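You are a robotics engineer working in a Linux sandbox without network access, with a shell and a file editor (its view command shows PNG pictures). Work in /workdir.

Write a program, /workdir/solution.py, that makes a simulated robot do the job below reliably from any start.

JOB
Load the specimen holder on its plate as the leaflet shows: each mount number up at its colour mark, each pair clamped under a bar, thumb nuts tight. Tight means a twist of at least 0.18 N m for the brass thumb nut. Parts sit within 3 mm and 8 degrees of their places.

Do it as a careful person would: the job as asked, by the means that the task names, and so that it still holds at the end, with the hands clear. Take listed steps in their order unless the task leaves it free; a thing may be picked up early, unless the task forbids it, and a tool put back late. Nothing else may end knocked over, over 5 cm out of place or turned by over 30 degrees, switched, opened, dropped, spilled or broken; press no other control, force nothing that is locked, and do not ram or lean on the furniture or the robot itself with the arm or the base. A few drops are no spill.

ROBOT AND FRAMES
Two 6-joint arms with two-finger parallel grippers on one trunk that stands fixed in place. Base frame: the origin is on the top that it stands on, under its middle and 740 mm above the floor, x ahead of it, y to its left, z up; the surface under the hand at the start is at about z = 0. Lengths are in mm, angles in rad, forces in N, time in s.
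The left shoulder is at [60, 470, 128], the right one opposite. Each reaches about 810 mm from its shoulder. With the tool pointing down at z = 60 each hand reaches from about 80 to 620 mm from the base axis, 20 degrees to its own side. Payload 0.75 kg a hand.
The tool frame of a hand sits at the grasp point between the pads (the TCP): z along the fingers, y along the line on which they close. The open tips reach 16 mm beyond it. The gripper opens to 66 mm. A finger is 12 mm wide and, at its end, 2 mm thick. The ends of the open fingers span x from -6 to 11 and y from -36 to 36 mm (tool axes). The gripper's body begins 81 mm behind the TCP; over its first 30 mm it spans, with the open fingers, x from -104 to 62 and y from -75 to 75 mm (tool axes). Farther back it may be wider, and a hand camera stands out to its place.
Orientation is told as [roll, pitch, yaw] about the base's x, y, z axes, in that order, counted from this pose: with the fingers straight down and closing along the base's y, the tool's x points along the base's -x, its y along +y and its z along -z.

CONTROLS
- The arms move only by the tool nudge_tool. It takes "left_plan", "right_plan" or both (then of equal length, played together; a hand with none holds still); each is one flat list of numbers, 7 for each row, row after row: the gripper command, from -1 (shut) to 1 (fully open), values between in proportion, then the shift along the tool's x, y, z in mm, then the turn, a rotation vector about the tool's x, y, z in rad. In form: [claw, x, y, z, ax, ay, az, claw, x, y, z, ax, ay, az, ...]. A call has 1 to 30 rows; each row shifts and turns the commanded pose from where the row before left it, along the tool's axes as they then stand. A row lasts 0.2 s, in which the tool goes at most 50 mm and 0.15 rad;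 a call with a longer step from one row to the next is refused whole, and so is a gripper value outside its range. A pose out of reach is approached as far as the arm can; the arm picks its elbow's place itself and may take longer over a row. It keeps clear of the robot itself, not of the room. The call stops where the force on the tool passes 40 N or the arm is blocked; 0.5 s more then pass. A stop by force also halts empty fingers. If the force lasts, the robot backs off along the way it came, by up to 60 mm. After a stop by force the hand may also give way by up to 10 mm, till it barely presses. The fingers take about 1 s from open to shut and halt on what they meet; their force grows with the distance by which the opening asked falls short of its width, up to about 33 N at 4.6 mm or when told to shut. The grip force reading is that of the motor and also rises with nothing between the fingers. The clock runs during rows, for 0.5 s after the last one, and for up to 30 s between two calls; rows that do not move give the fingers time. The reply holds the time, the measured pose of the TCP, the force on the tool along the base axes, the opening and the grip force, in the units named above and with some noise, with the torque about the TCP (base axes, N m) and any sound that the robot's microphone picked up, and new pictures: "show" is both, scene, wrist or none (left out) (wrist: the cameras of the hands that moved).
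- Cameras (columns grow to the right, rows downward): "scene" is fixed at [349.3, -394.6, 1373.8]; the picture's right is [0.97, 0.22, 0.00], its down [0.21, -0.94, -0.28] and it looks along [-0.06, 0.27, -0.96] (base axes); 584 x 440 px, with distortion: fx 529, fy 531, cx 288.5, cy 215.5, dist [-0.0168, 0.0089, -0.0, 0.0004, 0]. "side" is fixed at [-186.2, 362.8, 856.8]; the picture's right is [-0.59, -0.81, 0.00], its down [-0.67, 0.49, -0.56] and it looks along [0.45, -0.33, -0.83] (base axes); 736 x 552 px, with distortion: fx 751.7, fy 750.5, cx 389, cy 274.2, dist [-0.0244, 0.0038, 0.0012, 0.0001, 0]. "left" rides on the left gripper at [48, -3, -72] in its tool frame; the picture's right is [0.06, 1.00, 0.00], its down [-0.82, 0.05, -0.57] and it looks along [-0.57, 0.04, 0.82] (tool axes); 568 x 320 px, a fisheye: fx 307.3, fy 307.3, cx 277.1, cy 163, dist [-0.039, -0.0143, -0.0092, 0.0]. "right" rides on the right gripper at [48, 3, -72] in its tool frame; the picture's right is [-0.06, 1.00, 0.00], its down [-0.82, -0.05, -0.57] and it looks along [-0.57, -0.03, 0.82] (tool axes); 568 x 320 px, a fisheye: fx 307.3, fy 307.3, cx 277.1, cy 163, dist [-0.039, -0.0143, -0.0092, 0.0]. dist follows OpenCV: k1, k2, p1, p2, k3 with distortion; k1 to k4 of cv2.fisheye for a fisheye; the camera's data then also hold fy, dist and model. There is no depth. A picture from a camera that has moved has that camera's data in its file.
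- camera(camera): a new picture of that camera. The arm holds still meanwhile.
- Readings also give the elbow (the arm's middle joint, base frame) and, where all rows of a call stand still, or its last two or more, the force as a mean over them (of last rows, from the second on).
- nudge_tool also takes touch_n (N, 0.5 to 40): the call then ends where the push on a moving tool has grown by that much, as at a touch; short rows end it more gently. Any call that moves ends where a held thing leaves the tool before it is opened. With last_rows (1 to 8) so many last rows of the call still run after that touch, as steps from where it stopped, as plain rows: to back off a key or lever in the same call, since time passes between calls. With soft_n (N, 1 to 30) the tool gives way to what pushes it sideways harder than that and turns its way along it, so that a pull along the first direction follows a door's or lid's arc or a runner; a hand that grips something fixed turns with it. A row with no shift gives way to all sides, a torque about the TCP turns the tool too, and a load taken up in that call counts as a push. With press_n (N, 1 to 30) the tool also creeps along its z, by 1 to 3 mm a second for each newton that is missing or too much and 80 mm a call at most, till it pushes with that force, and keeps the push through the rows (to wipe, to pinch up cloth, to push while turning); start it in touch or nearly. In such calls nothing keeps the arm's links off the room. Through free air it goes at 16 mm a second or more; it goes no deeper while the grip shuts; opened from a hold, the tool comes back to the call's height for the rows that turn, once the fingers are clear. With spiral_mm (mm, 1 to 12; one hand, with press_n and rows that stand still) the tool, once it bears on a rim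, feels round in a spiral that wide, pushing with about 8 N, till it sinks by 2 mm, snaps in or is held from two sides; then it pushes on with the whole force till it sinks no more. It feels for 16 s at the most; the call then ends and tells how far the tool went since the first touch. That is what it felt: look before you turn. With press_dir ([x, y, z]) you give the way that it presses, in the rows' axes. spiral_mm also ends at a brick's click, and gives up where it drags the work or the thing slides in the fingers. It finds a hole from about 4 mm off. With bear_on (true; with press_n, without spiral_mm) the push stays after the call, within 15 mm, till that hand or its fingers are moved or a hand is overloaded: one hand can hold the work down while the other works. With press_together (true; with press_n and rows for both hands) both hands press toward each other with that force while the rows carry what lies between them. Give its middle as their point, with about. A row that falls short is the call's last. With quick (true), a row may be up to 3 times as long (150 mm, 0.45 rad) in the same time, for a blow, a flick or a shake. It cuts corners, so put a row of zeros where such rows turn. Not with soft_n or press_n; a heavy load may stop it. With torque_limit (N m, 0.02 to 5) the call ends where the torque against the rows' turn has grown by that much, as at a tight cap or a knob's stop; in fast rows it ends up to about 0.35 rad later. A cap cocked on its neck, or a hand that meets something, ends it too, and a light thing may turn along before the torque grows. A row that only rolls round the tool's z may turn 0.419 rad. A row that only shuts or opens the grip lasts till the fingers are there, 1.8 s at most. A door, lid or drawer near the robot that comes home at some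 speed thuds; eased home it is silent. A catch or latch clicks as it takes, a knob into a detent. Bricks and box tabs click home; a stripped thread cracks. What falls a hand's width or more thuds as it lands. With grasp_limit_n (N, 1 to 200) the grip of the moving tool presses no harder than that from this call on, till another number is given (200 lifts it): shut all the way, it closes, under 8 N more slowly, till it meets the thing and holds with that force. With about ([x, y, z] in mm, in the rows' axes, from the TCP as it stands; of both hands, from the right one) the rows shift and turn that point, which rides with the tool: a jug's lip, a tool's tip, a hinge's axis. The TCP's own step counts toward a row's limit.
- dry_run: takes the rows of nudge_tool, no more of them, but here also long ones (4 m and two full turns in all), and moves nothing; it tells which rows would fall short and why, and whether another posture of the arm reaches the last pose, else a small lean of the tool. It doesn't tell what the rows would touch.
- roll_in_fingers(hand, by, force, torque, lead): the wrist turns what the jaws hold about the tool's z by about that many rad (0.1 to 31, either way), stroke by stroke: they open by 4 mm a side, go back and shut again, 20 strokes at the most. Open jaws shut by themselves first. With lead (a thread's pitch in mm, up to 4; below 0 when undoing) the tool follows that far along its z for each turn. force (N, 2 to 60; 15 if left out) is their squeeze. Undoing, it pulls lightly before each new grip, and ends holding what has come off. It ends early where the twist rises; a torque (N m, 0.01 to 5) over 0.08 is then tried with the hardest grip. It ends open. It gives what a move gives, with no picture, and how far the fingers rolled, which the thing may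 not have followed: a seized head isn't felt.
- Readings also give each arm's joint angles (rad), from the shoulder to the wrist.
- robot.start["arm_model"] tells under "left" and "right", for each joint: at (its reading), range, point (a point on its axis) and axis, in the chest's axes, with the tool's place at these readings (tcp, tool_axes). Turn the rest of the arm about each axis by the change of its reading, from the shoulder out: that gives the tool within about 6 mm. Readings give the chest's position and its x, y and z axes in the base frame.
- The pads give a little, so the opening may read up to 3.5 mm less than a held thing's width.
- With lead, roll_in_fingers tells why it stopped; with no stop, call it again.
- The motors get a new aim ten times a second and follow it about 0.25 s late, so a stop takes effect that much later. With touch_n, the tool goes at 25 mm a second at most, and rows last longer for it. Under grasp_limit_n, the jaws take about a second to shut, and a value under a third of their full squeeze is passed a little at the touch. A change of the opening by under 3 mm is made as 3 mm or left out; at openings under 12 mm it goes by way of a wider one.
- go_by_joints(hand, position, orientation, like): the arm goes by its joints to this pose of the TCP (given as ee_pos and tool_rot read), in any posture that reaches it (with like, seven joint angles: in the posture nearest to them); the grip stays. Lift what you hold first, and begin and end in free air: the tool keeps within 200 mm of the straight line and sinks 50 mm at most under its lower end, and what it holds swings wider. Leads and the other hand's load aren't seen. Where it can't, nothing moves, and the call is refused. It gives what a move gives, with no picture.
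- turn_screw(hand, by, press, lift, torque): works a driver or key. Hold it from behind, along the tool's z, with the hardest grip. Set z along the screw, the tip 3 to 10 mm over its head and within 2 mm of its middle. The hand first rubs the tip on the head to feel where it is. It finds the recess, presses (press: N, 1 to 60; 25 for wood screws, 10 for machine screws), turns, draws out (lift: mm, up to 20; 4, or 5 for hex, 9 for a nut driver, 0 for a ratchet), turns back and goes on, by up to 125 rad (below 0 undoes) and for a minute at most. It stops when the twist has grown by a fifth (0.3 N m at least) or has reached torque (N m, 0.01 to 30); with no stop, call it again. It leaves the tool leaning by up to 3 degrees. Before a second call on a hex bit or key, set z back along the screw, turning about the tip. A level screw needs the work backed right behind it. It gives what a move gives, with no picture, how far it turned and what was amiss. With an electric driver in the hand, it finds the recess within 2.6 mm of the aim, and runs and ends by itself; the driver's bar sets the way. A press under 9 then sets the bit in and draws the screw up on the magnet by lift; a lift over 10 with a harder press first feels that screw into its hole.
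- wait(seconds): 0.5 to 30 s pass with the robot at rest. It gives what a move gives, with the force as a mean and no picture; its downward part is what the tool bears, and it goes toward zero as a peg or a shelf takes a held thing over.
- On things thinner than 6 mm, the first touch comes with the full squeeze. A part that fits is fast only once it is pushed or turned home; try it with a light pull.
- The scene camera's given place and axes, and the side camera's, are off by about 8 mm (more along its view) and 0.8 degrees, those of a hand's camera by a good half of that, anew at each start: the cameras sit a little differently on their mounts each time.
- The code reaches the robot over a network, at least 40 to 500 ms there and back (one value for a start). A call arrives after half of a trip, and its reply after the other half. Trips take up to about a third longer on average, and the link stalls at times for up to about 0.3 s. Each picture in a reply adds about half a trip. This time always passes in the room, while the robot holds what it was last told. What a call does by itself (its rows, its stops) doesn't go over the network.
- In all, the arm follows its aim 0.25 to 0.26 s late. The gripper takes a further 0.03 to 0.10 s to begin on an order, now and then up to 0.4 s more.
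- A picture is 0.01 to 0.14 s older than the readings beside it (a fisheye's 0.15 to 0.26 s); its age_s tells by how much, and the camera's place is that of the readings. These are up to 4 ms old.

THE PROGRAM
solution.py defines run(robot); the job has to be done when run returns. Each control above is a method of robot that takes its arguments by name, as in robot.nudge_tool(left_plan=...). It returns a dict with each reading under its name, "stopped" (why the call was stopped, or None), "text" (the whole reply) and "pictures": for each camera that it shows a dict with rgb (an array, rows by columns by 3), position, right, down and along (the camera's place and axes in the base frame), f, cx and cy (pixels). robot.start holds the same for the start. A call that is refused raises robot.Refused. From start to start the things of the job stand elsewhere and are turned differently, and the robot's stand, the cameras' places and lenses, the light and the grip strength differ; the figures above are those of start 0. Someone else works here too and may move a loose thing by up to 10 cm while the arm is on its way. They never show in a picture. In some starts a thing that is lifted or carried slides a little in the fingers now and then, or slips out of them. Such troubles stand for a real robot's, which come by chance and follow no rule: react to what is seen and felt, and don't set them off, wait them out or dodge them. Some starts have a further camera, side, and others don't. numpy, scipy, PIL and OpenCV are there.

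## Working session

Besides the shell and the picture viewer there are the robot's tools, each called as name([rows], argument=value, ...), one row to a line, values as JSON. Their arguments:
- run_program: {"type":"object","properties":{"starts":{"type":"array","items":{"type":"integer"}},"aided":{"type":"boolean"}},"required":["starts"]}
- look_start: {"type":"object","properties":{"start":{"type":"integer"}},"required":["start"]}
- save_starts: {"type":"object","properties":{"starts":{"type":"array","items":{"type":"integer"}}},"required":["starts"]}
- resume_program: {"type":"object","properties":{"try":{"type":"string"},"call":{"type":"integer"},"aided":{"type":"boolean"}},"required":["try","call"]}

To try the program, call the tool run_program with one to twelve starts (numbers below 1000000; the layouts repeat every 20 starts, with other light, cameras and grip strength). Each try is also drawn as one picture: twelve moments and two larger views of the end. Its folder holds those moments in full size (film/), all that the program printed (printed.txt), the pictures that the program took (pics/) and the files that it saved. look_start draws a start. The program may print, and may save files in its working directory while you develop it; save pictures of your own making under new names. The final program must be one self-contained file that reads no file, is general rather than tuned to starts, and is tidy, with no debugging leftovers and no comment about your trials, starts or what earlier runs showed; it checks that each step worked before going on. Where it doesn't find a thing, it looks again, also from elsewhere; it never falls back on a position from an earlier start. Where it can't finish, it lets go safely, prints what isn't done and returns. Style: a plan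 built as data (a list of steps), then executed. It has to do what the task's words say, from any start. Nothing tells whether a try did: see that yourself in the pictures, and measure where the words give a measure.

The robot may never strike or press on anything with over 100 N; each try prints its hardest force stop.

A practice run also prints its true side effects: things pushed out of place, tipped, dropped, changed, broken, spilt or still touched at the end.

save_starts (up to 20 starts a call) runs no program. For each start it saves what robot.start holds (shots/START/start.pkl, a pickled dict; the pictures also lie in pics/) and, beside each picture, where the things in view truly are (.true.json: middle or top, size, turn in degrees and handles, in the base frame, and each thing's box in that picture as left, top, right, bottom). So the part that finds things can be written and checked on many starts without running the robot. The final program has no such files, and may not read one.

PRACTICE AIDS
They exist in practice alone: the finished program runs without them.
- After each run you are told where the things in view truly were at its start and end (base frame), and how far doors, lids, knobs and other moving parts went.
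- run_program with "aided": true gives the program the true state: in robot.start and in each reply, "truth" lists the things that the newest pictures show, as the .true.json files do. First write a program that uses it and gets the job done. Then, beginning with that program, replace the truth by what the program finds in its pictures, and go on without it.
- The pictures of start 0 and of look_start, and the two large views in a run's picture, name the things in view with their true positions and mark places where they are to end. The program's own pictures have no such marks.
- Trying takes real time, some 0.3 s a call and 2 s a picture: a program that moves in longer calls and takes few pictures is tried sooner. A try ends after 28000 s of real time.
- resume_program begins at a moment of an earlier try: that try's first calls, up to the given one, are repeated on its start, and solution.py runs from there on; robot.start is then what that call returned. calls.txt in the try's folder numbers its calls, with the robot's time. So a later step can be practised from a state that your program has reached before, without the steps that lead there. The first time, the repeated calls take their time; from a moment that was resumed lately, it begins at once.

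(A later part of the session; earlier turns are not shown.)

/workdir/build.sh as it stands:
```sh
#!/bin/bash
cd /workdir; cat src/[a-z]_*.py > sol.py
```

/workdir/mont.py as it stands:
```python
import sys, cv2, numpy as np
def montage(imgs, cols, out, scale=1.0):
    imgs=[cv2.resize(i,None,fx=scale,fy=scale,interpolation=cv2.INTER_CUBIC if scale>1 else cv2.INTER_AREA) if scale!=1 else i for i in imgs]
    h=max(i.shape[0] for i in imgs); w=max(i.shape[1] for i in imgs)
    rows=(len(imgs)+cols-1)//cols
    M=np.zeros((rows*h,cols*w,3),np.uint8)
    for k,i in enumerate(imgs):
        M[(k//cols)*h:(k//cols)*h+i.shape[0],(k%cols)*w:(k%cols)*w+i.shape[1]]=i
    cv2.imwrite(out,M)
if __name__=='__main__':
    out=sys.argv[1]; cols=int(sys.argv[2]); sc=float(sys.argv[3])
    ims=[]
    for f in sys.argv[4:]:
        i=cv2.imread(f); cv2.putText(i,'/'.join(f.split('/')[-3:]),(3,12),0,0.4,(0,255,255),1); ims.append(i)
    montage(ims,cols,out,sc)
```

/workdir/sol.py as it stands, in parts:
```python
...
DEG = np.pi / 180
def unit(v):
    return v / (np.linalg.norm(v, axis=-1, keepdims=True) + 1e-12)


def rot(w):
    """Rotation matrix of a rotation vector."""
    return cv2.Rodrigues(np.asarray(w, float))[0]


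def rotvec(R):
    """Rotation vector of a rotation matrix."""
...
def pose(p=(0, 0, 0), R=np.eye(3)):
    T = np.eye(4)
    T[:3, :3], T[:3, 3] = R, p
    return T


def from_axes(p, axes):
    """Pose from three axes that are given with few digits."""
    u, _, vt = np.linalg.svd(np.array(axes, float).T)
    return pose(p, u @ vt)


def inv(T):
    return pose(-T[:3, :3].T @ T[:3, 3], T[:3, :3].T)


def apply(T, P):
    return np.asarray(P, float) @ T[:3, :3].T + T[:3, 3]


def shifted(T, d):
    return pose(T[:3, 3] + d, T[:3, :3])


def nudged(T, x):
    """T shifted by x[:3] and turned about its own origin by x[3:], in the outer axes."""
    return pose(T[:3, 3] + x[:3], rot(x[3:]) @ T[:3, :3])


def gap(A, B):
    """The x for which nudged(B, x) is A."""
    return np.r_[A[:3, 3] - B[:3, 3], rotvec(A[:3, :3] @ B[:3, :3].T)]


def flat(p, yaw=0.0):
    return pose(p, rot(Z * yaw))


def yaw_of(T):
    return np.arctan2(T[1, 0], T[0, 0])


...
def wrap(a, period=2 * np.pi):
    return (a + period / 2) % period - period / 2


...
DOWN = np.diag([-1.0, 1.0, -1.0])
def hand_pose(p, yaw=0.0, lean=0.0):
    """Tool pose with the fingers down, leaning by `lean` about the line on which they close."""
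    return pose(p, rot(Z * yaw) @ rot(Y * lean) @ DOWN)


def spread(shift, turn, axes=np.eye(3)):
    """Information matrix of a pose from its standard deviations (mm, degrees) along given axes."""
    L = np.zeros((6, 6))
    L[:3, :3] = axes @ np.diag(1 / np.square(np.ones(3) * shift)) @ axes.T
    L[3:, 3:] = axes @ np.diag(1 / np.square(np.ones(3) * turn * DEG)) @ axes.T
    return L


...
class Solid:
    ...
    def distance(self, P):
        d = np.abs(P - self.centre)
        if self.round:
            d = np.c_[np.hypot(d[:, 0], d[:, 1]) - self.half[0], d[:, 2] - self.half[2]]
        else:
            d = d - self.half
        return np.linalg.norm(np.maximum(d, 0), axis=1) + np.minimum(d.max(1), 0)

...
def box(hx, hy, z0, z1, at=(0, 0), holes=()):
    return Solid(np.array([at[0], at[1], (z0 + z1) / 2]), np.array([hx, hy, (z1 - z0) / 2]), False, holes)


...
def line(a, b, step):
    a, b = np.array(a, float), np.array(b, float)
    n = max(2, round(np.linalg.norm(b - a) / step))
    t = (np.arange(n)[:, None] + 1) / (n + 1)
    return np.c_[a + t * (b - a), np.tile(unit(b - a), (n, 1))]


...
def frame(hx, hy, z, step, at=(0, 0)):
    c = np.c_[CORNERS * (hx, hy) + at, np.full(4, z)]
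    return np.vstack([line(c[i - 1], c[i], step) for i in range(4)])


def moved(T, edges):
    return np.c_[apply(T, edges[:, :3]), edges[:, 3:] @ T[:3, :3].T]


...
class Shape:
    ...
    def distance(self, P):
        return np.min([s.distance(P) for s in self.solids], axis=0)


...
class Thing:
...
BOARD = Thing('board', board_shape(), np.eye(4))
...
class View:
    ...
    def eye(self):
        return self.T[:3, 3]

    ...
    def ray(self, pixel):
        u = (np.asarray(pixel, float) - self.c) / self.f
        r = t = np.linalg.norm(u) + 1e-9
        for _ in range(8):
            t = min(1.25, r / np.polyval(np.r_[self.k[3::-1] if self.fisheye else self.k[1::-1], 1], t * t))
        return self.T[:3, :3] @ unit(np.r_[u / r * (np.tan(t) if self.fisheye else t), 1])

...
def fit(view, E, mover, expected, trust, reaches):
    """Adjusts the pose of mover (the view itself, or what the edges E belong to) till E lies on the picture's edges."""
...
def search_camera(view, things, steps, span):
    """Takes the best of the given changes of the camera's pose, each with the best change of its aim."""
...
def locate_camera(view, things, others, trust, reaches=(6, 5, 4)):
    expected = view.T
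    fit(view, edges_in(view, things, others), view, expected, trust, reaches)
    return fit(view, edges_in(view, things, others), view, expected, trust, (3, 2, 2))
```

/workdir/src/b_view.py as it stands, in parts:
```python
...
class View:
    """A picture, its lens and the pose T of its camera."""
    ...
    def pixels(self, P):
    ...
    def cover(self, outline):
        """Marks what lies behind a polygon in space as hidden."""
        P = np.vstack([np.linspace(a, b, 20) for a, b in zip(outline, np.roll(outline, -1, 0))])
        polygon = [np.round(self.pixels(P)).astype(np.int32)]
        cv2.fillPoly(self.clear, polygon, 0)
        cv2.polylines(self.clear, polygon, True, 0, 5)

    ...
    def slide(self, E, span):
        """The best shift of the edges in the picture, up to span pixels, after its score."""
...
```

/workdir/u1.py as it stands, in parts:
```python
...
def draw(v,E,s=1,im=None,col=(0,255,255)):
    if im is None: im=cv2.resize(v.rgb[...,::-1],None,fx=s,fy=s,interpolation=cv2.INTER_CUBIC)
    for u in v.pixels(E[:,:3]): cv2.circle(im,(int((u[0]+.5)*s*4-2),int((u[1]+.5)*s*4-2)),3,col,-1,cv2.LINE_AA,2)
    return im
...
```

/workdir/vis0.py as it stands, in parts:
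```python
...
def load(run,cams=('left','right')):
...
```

```bash
cd /workdir; cat > src/c_arm.py <<'E'


# ---------------------------------------------------------------- arms

class Trouble(Exception):
    """Something did not go as meant."""


OPEN, TIP = 66.0, 15.0
PLAY = np.array([3, 12, 7, 3, 5, 3]) * 1e-3  # how far friction lets each joint rest from its aim


def on_finger(side, opening, points):
    """Tool coordinates of points whose y counts outward from a finger's pad."""
    return (np.array(points, float) + Y * opening / 2) * (1, side, 1)


def finger_edges(opening):
    ends = [(8.35, 2, 15), (13.6, 14.2, -12), (8.35, 0.1, 15), (-1.7, 0, 15), (-1.7, 0, 15), (-15.9, 3.95, -25)]
    pairs = np.vstack([on_finger(side, opening, ends) for side in (-1, 1)]).reshape(-1, 2, 3)
    return np.vstack([line(a, b, 1.5) for a, b in pairs])


def finger_outline(side, opening):
    """What a finger and its knuckle hide from the hand's camera."""
    return on_finger(side, opening, [(8.35, 0, 15), (8.35, 2, 15), (14.5, 16.2, -16.5), (25, 9, -41), (25, 90, -41),
                                     (-30, 90, -75), (-34, 6, -75), (-1.7, 0, 15)])


def hand_points(opening):
    """Points on the outside of the fingers, the knuckles, the camera and the gripper's body."""
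    finger = [(x, y, TIP + 1 - s) for s in (0, 4, 8, 12, 17, 23, 30, 40)
              for x in np.linspace(-3 - 0.36 * s, 9 + 0.2 * s, 3) for y in (0, 2.5 + 0.45 * s)]
    knuckle = list(itertools.product((-20, 2, 25), (10, 26, 42), (-32, -55)))
    camera = list(itertools.product((30, 70), (-22, 22), (-60,)))
    body = list(itertools.product(np.linspace(-104, 62, 7), np.linspace(-75, 75, 5), (-81, -130)))
    return np.vstack([on_finger(side, opening, finger + knuckle) for side in (-1, 1)] + [camera, body])


def given_pose(picture):
    return from_axes(picture['position'], [picture['right'], picture['down'], picture['along']])


def lever(point, pivot):
    """How a pose at point changes when it is shifted and turned about the pivot."""
    J = np.eye(6)
    J[:3, 3:] = np.cross(np.eye(3), point - pivot).T
    return J


class Linkage:
    """An arm's six joints in the base frame."""

    def __init__(self, start, side):
        model = start['arm_model'][side]
        live = [i for i, axis in enumerate(model['axis']) if np.any(axis)]
        chest = np.array(start[side + '_ee_pos']) - model['tcp']
        self.at, self.range = np.array(model['at'])[live], np.array(model['range'])[live]
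        self.points, self.axes = np.array(model['point'])[live] + chest, unit(np.array(model['axis'])[live])
        self.tool = from_axes(chest + model['tcp'], model['tool_axes'])
        self.length = np.linalg.norm(np.diff(self.points[[1, 2, 4]], axis=0), axis=1).sum()

    def forward(self, q):
        """The tool's pose, its Jacobian and the joints' places."""
        T, points, axes = np.eye(4), [], []
        for point, axis, turn in zip(self.points, self.axes, q - self.at):
            points.append(apply(T, point))
            axes.append(T[:3, :3] @ axis)
            R = rot(axis * turn)
            T = T @ pose(point - R @ point, R)
        T, points = T @ self.tool, np.array(points)
        return T, np.c_[np.cross(axes, T[:3, 3] - points), axes].T, points

    def inverse(self, T, q):
        """The joint angles for a tool pose, found from q on, or None."""
        weight = np.array([1, 1, 1, 200, 200, 200])
        for _ in range(30):
            here, J, _ = self.forward(q)
            miss, J = gap(T, here) * weight, J * weight[:, None]
            if np.abs(miss).max() < 0.01:
                return q
            step = np.linalg.solve(J.T @ J + np.eye(6), J.T @ miss)
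            q = q + step * min(1, 0.5 / (np.abs(step).max() + 1e-9))
        return None


class Arm:
    """An arm that is moved by true poses in the work's frame and learns its own errors from its camera."""

    def __init__(self, robot, side):
        self.robot, self.side, self.links = robot, side, Linkage(robot.start, side)
        self.q = self.links.at.copy()
        self.aim = self.q.copy()
        self.opening, self.grip, self.reply = robot.start[side + '_finger_gap'], OPEN, robot.start
        self.offsets, self.base = np.zeros(6), np.eye(4)
        self.mount = self.given_mount = inv(self.links.tool) @ given_pose(robot.start['pictures'][side])
        self.rough_base, self.sightings, self.finger_sightings = self.base, [], []

    # -- where things are

    def tool_at(self, q):
        return self.base @ self.links.forward(q + self.offsets)[0]

    @property
    def tool(self):
        return self.tool_at(self.q)

    @property
    def shoulder(self):
        return apply(self.base, self.links.points[1])

    def bearing(self, p):
        """The yaw of the way from the shoulder to p."""
        return np.arctan2(*(p - self.shoulder)[1::-1])

    def joints_for(self, T, stretch=0.98):
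        """Joint readings that put the tool at T with room to spare, or None."""
        goal, links = inv(self.base) @ T, self.links
        wrist = apply(goal @ inv(links.tool), links.points[4])
        if np.linalg.norm(wrist - links.points[1]) > stretch * links.length:
            return None
        q = links.inverse(goal, links.at)
        if q is None:
            return None
        q = wrap(q - self.offsets)
        return q if np.all((q > links.range[:, 0] + 0.06) & (q < links.range[:, 1] - 0.06)) else None

    # -- calibration

    def picture(self):
        """A new view from the hand's camera, placed by the joints' readings."""
        picture = self.robot.camera(camera=self.side)['pictures'][self.side]
        self.q = self.links.inverse(given_pose(picture) @ inv(self.given_mount), self.q)
        view = View(picture, self.tool @ self.mount)
        for side in (-1, 1):
            view.cover(apply(self.tool, finger_outline(side, self.opening)))
        return view

    def sight_fingers(self):
        """Finds how the camera sits on the hand from the edges of the empty fingers."""
        view = View(self.robot.camera(camera=self.side)['pictures'][self.side], self.mount)
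        E = finger_edges(self.opening)
        if not self.finger_sightings:
            tried = []
            for z in range(-16, 17, 4):
                view.T = shifted(self.given_mount, Z * z)
                score, shift = view.slide(E, 45)
                tips = Z * TIP
                moved_tips = view.eye + view.ray(view.pixels(tips) + shift) * np.linalg.norm(tips - view.eye)
                tried.append((score, shifted(view.T, tips - moved_tips)))
            view.T = max(tried, key=lambda t: t[0])[1]
        match = fit(view, E, view, self.given_mount, spread(6, 0.5), (8, 6, 4, 3, 2, 2))
        if match.share > 0.5:
            self.finger_sightings.append((view.T, softened(match.information, 0.25, 0.3)))
            self.calibrate()
        return match.share > 0.5

    def learn(self, view, match):
        self.sightings.append((self.q, view.T, softened(match.information, 0.4, 0.1)))
        self.calibrate()
        view.T = self.tool @ self.mount

    def calibrate(self):
        """Fits the joints' offsets, the base's place and the camera's mount to all that the camera has seen."""
        blocks = np.split(np.eye(18), 3)
        for _ in range(3):
            terms = [(blocks[0], -self.offsets, np.diag(1 / np.square(np.array([2, 1.5, 1.5, 3, 3, 3]) * DEG))),
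                     (blocks[1], gap(self.rough_base, self.base), spread(np.array([20, 20, 5]), np.array([0.5, 0.5, 2]))),
                     (blocks[2], gap(self.given_mount, self.mount), spread(6, 0.5))]
            terms += [(blocks[2], gap(T, self.mount), L) for T, L in self.finger_sightings]
            for q, T, L in self.sightings:
                tool, J, _ = self.links.forward(q + self.offsets)
                tool = self.base @ tool
                camera = tool @ self.mount
                J = np.c_[lever(camera[:3, 3], tool[:3, 3]) @ np.kron(np.eye(2), self.base[:3, :3]) @ J,
                          lever(camera[:3, 3], self.base[:3, 3]), np.kron(np.eye(2), tool[:3, :3])]
                terms.append((J, gap(T, camera), L))
            x, weights = np.zeros(18), np.ones(len(terms))
            for _ in range(3):
                x = np.linalg.solve(sum(w * J.T @ L @ J for w, (J, r, L) in zip(weights, terms)),
                                    sum(w * J.T @ L @ r for w, (J, r, L) in zip(weights, terms)))
                weights[3:] = [1 / (1 + (r - J @ x) @ L @ (r - J @ x) / 30) for J, r, L in terms[3:]]
            self.offsets = self.offsets + x[:6]
            self.base, self.mount = nudged(self.base, x[6:12]), nudged(self.mount, x[12:])

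    # -- moving

    def read(self, reply):
        self.reply, self.opening = reply, reply[self.side + '_finger_gap']
        roll, pitch, yaw = reply[self.side + '_tool_rot']
        T = pose(reply[self.side + '_ee_pos'], rot(Z * yaw) @ rot(Y * pitch) @ rot(X * roll) @ DOWN)
        angles = np.delete(reply[self.side + '_joint angles'], 2)
        q = self.links.inverse(T, angles)
        self.q = angles if q is None else q

    def send(self, steps, **options):
        """Plays steps (shift and turn in the tool's axes) and tells if they all ran."""
        for i in range(0, len(steps), 30):
            plan = [float(v) for step in steps[i:i + 30] for v in (2 * self.grip / OPEN - 1, *step)]
            reply = self.robot.nudge_tool(**{self.side + '_plan': plan}, **options)
            self.read(reply)
            if reply['stopped'] or 'out of reach' in reply['text']:
                self.aim = self.q.copy()
                return False
        return True

    def path(self, goals, pace):
        """Joint readings, one set a row, along straight lines through the goals."""
        q, joints = self.q, []
        for goal in goals:
            start, end = self.tool_at(q), self.joints_for(goal, 0.993)
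            if end is None:
                raise Trouble(f'the {self.side} arm does not reach')
            way = gap(goal, start)
            turn = max(np.linalg.norm(way[3:]), abs(end[5] - q[5]) - abs(end[0] - q[0]))
            n = int(1.5 * max(np.linalg.norm(way[:3]) / pace, turn / 0.11)) + 1
            for t in np.arange(1, n + 1) / n:
                t = t * t * (3 - 2 * t)
                between = q + t * (end - q) + self.offsets
                T = inv(self.base) @ pose(start[:3, 3] + t * way[:3], self.tool_at(between - self.offsets)[:3, :3])
                straight = self.links.inverse(T, between)
                joints.append((between if straight is None else straight) - self.offsets)
            q = end
        return joints

    def move(self, *goals, pace=35.0, free=True):
        """Goes through the goals, leading each joint by its play. In free air, where it stops shows its aim."""
        here, aim, sides, steps = self.q, self.aim, np.zeros(6), []
        for q in self.path(goals, pace):
            moves = np.abs(q - here) > 4e-4
            sides = np.where(moves, np.sign(q - here), sides)
            here, new = np.where(moves, q, here), np.where(moves, q + sides * PLAY, aim)
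            step = inv(self.links.forward(aim)[0]) @ self.links.forward(new)[0]
            parts = int(max(np.linalg.norm(step[:3, 3]) / 49, np.linalg.norm(rotvec(step[:3, :3])) / 0.148)) + 1
            turn = rotvec(step[:3, :3]) / parts
            steps += [np.r_[rot(-turn * k) @ step[:3, 3] / parts, turn] for k in range(parts)]
            aim = new
        self.aim = aim
        if not self.send(steps + [np.zeros(6)]):
            raise Trouble(f'the {self.side} arm was stopped')
        if free:
            self.aim = self.q + PLAY * np.where(sides, sides, np.clip((aim - self.q) / PLAY, -1, 1))

    def settle(self, goal, within=0.5, tries=6):
        """Corrects the tool's place till it is that near the goal sideways, and tells how near it got."""
        for attempt in range(tries + 1):
            miss = gap(goal, self.tool)
            off = max(np.linalg.norm(miss[:2]), abs(miss[2]) / 2.5, np.linalg.norm(miss[3:]) * 30)
            if off < within or attempt == tries:
                return off
            self.move(goal)

    def set_grip(self, opening):
        self.grip = opening
        self.send([np.zeros(6)] * 2)


def softened(information, shift, turn):
    """The information that is left when a pose is also uncertain by that much (mm, degrees)."""
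    floor = spread(shift, turn)
    return floor - floor @ np.linalg.solve(information + floor, floor)
E
cat > rec.py <<'E'
"""Development: records or replays a robot."""
import pickle, time, os, numpy as np, cv2
class Recorder:
    def __init__(s,robot):
        s._r=robot; s.start=robot.start; s.Refused=robot.Refused; s.log=[('start',{},robot.start)]; s.truth=robot.start.get('truth'); s.n=0
    def __getattr__(s,name):
        f=getattr(s._r,name)
        def call(**k):
            try: r=f(**k)
            except s.Refused as e:
                print('REFUSED',name,e); s.log.append((name,k,{'refused':str(e)})); raise
            s.n+=1
            c=dict(r); c['pictures']={a:{x:y for x,y in p.items() if x!='rgb'} for a,p in r.get('pictures',{}).items()}; c['n']=s.n
            s.log.append((name,k,c))
            if r.get('truth'): s.truth=r['truth']
            if r.get('stopped') or 'out of reach' in r.get('text',''): print(f'  [{s.n}] {name} stopped:',r.get('stopped'),[x for x in r if 'reach' in x])
            return r
        return call
    def save(s): pickle.dump(s.log,open('log.pkl','wb'))
class Refused(Exception): pass
class End(BaseException): pass
def fill(run,r):
    for a,p in r.get('pictures',{}).items():
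        if 'rgb' not in p: p['rgb']=cv2.imread(f"{run}/pics/{r['n']:03d}_{a}.png")[...,::-1].copy()
    return r
class Replay:
    Refused=Refused
    def __init__(s,run):
        s.run=run; s.log=pickle.load(open(run+'/log.pkl','rb')); s.start=s.log[0][2]; s.i=0; s.n=0; s.truth=s.start.get('truth')
    def __getattr__(s,name):
        def call(**k):
            # pictures are matched in order; moves take the recorded readings up to the next picture
            if s.i+1>=len(s.log): raise End()
            n,kk,r=s.log[s.i+1]
            if name=='camera':
                while n!='camera':
                    s.i+=1
                    if s.i+1>=len(s.log): raise End()
                    n,kk,r=s.log[s.i+1]
                if kk!=k: print('replay diverges',s.i,kk,k); raise End()
            elif n=='camera':
                j=s.i
                while s.log[j][0]=='camera': j-=1
                return s.log[j][2]
            s.i+=1; s.n=r.get('n',s.n)
            if 'refused' in r: raise Refused(r['refused'])
            if r.get('truth'): s.truth=r['truth']
            return fill(s.run,{**r,'pictures':{a:dict(p) for a,p in r.get('pictures',{}).items()}})
        return call
    def save(s): pass
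E
./build.sh
cat > u2.py <<'E'
from u1 import *
class R: pass
ims=[]
for i in range(20):
    s=pickle.load(open(f'shots/{i}/start.pkl','rb')); r=R(); r.start=s; r.camera=lambda camera:s
    for h in('left','right'):
        a=Arm(r,h); ok=a.sight_fingers(); d=gap(a.mount,a.given_mount); print(i,h,ok,d[:3],d[3:]/DEG,end=' | ')
        if i<3:
            v=a.picture(); im=draw(v,moved(a.tool,finger_edges(66))); im[v.clear==0]+=np.uint8(40); ims.append(im)
    T=json.load(open(glob.glob(f'shots/{i}/pics/*scene.true.json')[0]))['things']
    print('min r',min(np.hypot(t['centre'][0]-60,t['centre'][1]+470) for t in T if 'cloth' not in t['name']).round())
montage(ims,3,'v/m.png')
E
python3 u2.py
```

```text
0 left True [-3.52 -3.48 -0.15] [-0.41 -0.01  0.02] | 0 right True [-5.33  2.79  4.43] [ 0.12  0.04 -0.11] | min r 179.0
1 left True [ 0.06 -5.3  -9.87] [ 0.27 -0.16 -0.4 ] | 1 right True [ 1.16  2.52 -0.72] [ 0.02 -0.11 -0.2 ] | min r 286.0
2 left True [-3.82  1.55 -1.5 ] [-0.04  0.03  0.12] | 2 right True [ 2.4  -0.53 -2.61] [ 0.16 -0.09 -0.05] | min r 227.0
3 left True [  4.91   0.14 -15.79] [-0.18  0.02  0.19] | 3 right True [ 4.32 -2.61  4.04] [ 0.06 -0.13 -0.04] | min r 183.0
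4 left True [  1.52   1.72 -12.17] [-0.17 -0.2  -0.08] | 4 right True [-4.63 -3.63  4.44] [-0.08  0.15  0.2 ] | min r 198.0
5 left True [-2.07  2.6   3.58] [-0.05 -0.   -0.37] | 5 right True [ 1.94 -2.18  1.52] [ 0.2   0.12 -0.04] | min r 250.0
6 left True [ 2.03 -1.63 -4.99] [-0.1  -0.06  0.1 ] | 6 right True [ 0.97 -2.82  1.66] [ 0.12  0.   -0.19] | min r 258.0
7 left True [-2.38 -3.1  -0.21] [-0.07  0.09  0.37] | 7 right True [-0.93  2.18  4.65] [-0.07  0.17  0.14] | min r 190.0
8 left True [-1.65  0.07 -0.73] [ 0.08  0.   -0.24] | 8 right True [-1.85 -0.27 -6.87] [-0.07 -0.19  0.17] | min r 200.0
9 left True [ 3.7  -0.71 -5.51] [-0.06 -0.18 -0.25] | 9 right True [-1.84  1.4  -3.47] [-0.18 -0.24  0.2 ] | min r 175.0
10 left True [-4.01  0.47  0.95] [ 0.16 -0.17 -0.43] | 10 right True [-1.06 -1.31 -2.12] [-0.05 -0.21  0.33] | min r 226.0
11 left True [-4.92  0.82  2.53] [0.07 0.03 0.08] | 11 right True [-2.62  4.32 -3.95] [-0.    0.02 -0.01] | min r 197.0
12 left True [ 3.3  -2.01 -4.86] [-0.27 -0.14  0.01] | 12 right True [ 4.51  0.02 -3.38] [ 0.15 -0.14 -0.09] | min r 198.0
13 left True [ 1.19  0.73 -4.05] [ 0.07 -0.05 -0.01] | 13 right True [-4.02  1.71 -0.1 ] [ 0.01 -0.03 -0.12] | min r 236.0
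14 left True [-0.93  2.58 -5.33] [-0.11 -0.06 -0.22] | 14 right True [ 1.39  3.13 -1.94] [-0.13  0.09  0.5 ] | min r 242.0
15 left True [ 1.69 -1.62  3.74] [-0.13  0.05 -0.11] | 15 right True [-0.91  1.04 -7.26] [-0.09 -0.03 -0.28] | min r 228.0
16 left True [-2.36  2.4   2.94] [-0.18 -0.08  0.02] | 16 right True [3.48 1.35 1.05] [-0.15 -0.18 -0.12] | min r 272.0
17 left True [ 2.16  2.42 -0.97] [-0.1   0.01 -0.13] | 17 right True [-1.05  2.83 -4.95] [ 0.19 -0.08 -0.25] | min r 186.0
18 left True [-2.17  0.75  2.14] [-0.09 -0.29 -0.12] | 18 right True [-3.52 -2.02 -3.86] [-0.   -0.18  0.12] | min r 247.0
19 left True [ 3.46 -3.39 -2.98] [-0.15  0.09 -0.18] | 19 right True [-7.07  3.    2.1 ] [-0.17 -0.01  0.42] | min r 173.0
```

View /workdir/v/m.png

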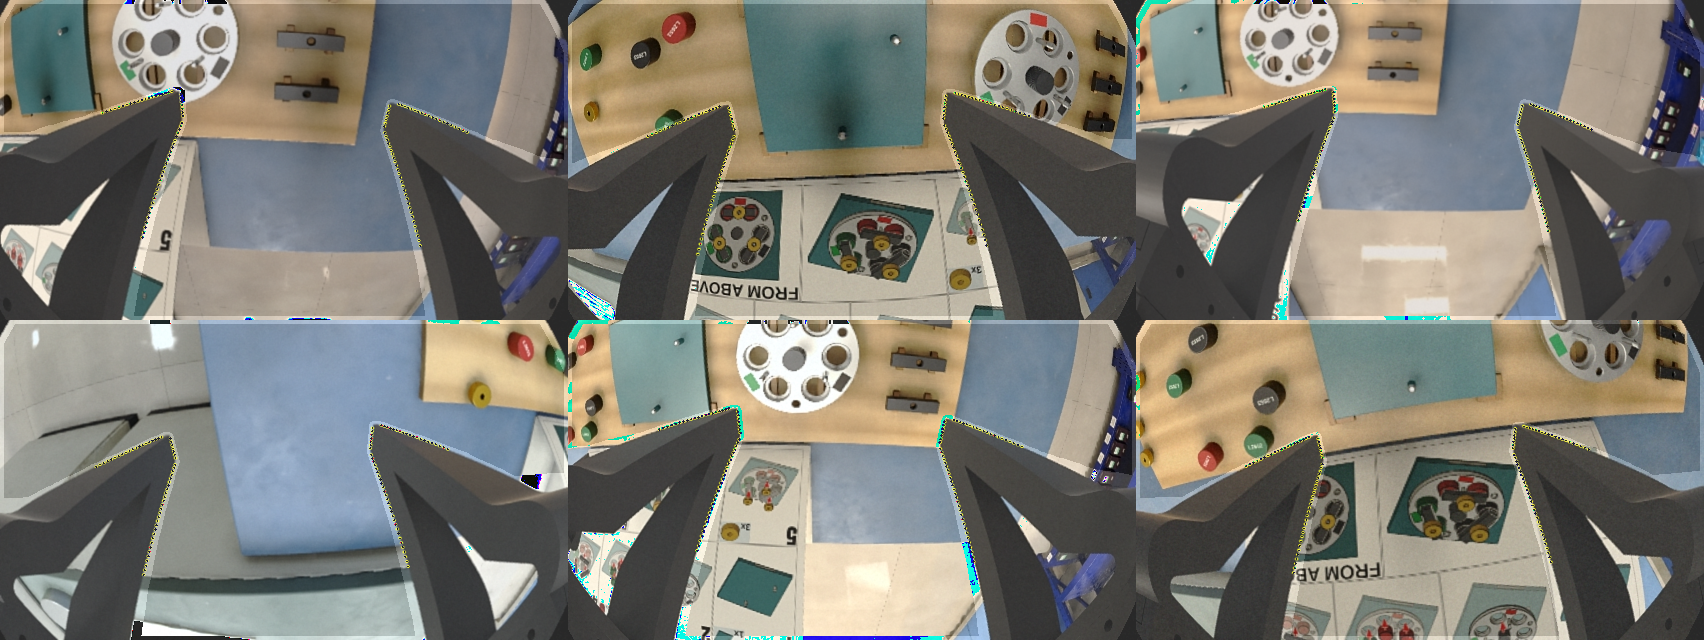

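```bash
cd /workdir; sed -i 's/for z in range(-16, 17, 4):/for z in range(-24, 25, 4):/' src/c_arm.py
cat > src/d_station.py <<'E'


# ---------------------------------------------------------------- the station

BENCH = Thing('bench', Shape([box(2000, 2000, -100, 0)]), np.eye(4))
LEAFLET = Thing('leaflet', Shape([box(40, 215, 0, 330, (40, 0))]), pose((127, 0, 0), rot(Y * 36 * DEG)))
SIDES = {'left': 1, 'right': -1}

# Looks from which an arm learns its errors: x, y toward its own side, height, yaw toward its own side, lean (degrees).
LESSONS = [(-30, 60, 190, 0, 0), (-30, 60, 160, -85, 0), (-50, 80, 120, 60, 15), (0, 350, 170, 90, 0),
           (-90, 350, 130, 135, 10), (60, 350, 110, 45, -18), (-60, 60, 90, -40, -18)]


def gaze(p, height, yaw, lean=0.0, angle=24 * DEG):
    """The tool pose from which the hand's camera sees p, `height` beyond the grasp point, between the fingers."""
    T = hand_pose(p, yaw, lean)
    return T @ pose(((72 + height) * np.tan(angle) - 48, 0, -height))


def find_board(picture):
    """Where the robot's base stands in the work's frame, by a fixed camera's picture, or None."""
    given = given_pose(picture)
    view = View(picture, shifted(given, -320 * X))
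    wide = itertools.product((-60, 60), range(-240, 241, 120), range(-12, 13, 3))
    search_camera(view, [BOARD], [lambda T, s=s: flat((s[0], s[1], 0), s[2] * DEG) @ T for s in wide], 44)
    close = itertools.product((-30, 0, 30), (-1.5, 0, 1.5))
    search_camera(view, [BOARD], [lambda T, s=s: flat(Z * s[0], s[1] * DEG) @ T for s in close], 10)
    match = locate_camera(view, [BOARD], [], spread(60, 3))
    if match.hits < 200:
        return None
    board = given @ inv(view.T)
    return inv(flat(board[:3, 3] * (1, 1, 0), yaw_of(board)))


def search_hand_camera(view, things, wide):
    """Finds a hand camera's pose from far off."""
    rolled = lambda shift, roll: lambda T: shifted(T, shift) @ flat((0, 0, 0), roll * DEG)
    places = (-25, 0, 25) if wide else (0,)
    search_camera(view, things, [rolled((x, y, z), roll) for x in places for y in places
                                 for z in (-16, 0, 16) for roll in range(-8, 9, 2)], 44)
    search_camera(view, things, [rolled((x, y, z), roll) for x in (-8, 0, 8) for y in (-8, 0, 8)
                                 for z in (-7, 0, 7) for roll in (-1.2, 0, 1.2)], 20)
    return locate_camera(view, things, [], spread(15, 5), (8, 6, 5, 4, 4))
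E
./build.sh
cat > solution.py <<'E'
import sys; sys.path.insert(0,'/workdir')
from sol import *
from rec import Recorder
np.set_printoptions(precision=2,suppress=True,linewidth=200)
def run(robot):
    R=robot if hasattr(robot,'log') else Recorder(robot)
    try: go(R)
    finally: R.save()
def go(R):
    arms={h:Arm(R,h) for h in SIDES}
    base=find_board(R.start['pictures']['scene'])
    for a in arms.values(): a.base=a.rough_base=base
    def park(a):
        p=a.tool[:3,3]; a.move(pose((p[0],p[1],max(p[2],200)),a.tool[:3,:3]),a.base@hand_pose((80,270*SIDES[a.side],220)))
    rng=np.random.default_rng(1)
    park(arms['left'])
    for h in('right','left'):
        a=arms[h]; s=SIDES[h]
        if h=='left': a.base=a.rough_base=arms['right'].base
        extra=[(0,200,170,0,0),(0,330,170,0,0),(60,200,150,90,0),(-60,250,150,-90,0)]+[(rng.uniform(-90,90),rng.choice([rng.uniform(30,90),rng.uniform(300,390)]),rng.uniform(75,110),rng.uniform(-130,100),rng.uniform(-10,10)) for _ in range(12)]
        for i,(x,y,hh,yaw,lean) in enumerate(LESSONS+extra):
            G=gaze(np.array([x,y*s,20.]),hh,yaw*s*DEG,lean*DEG)
            if a.joints_for(G) is None or LEAFLET.distance(apply(G,hand_points(66))).min()<15: print(h,i,'skip'); continue
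            a.move(G); e=gap(G,a.tool)
            if i<2: a.sight_fingers()
            v=a.picture(); T0=v.T
            m=search_hand_camera(v,[BOARD],i<1) if i<7 else locate_camera(v,[BOARD],[],spread(2,.5))
            d=gap(v.T,T0); Tv=v.T
            if m.share>.5: a.learn(v,m)
            print(h,i,R.n,'hits',m.hits,m.tried,'pred',d[:3],d[3:]/DEG,'post',gap(Tv,v.T)[:3],'servo',e[:3])
            if i>=11:
                G=shifted(G,-Z*15); o=[]
                for k in range(4): a.move(G); o.append(gap(G,a.tool)[:3].round(1).tolist())
                G=shifted(G,-Z*12); a.move(G,pace=8); print('     settle',o,'descent',gap(G,a.tool)[:3].round(1))
                a.move(shifted(G,Z*27))
        print(h,'offsets',a.offsets/DEG,'base',a.base[:3,3],rotvec(a.base[:3,:3])/DEG,'mount',gap(a.mount,a.given_mount))
        park(a)
    R.camera(camera='scene')
E
```

```text
(no output)
```

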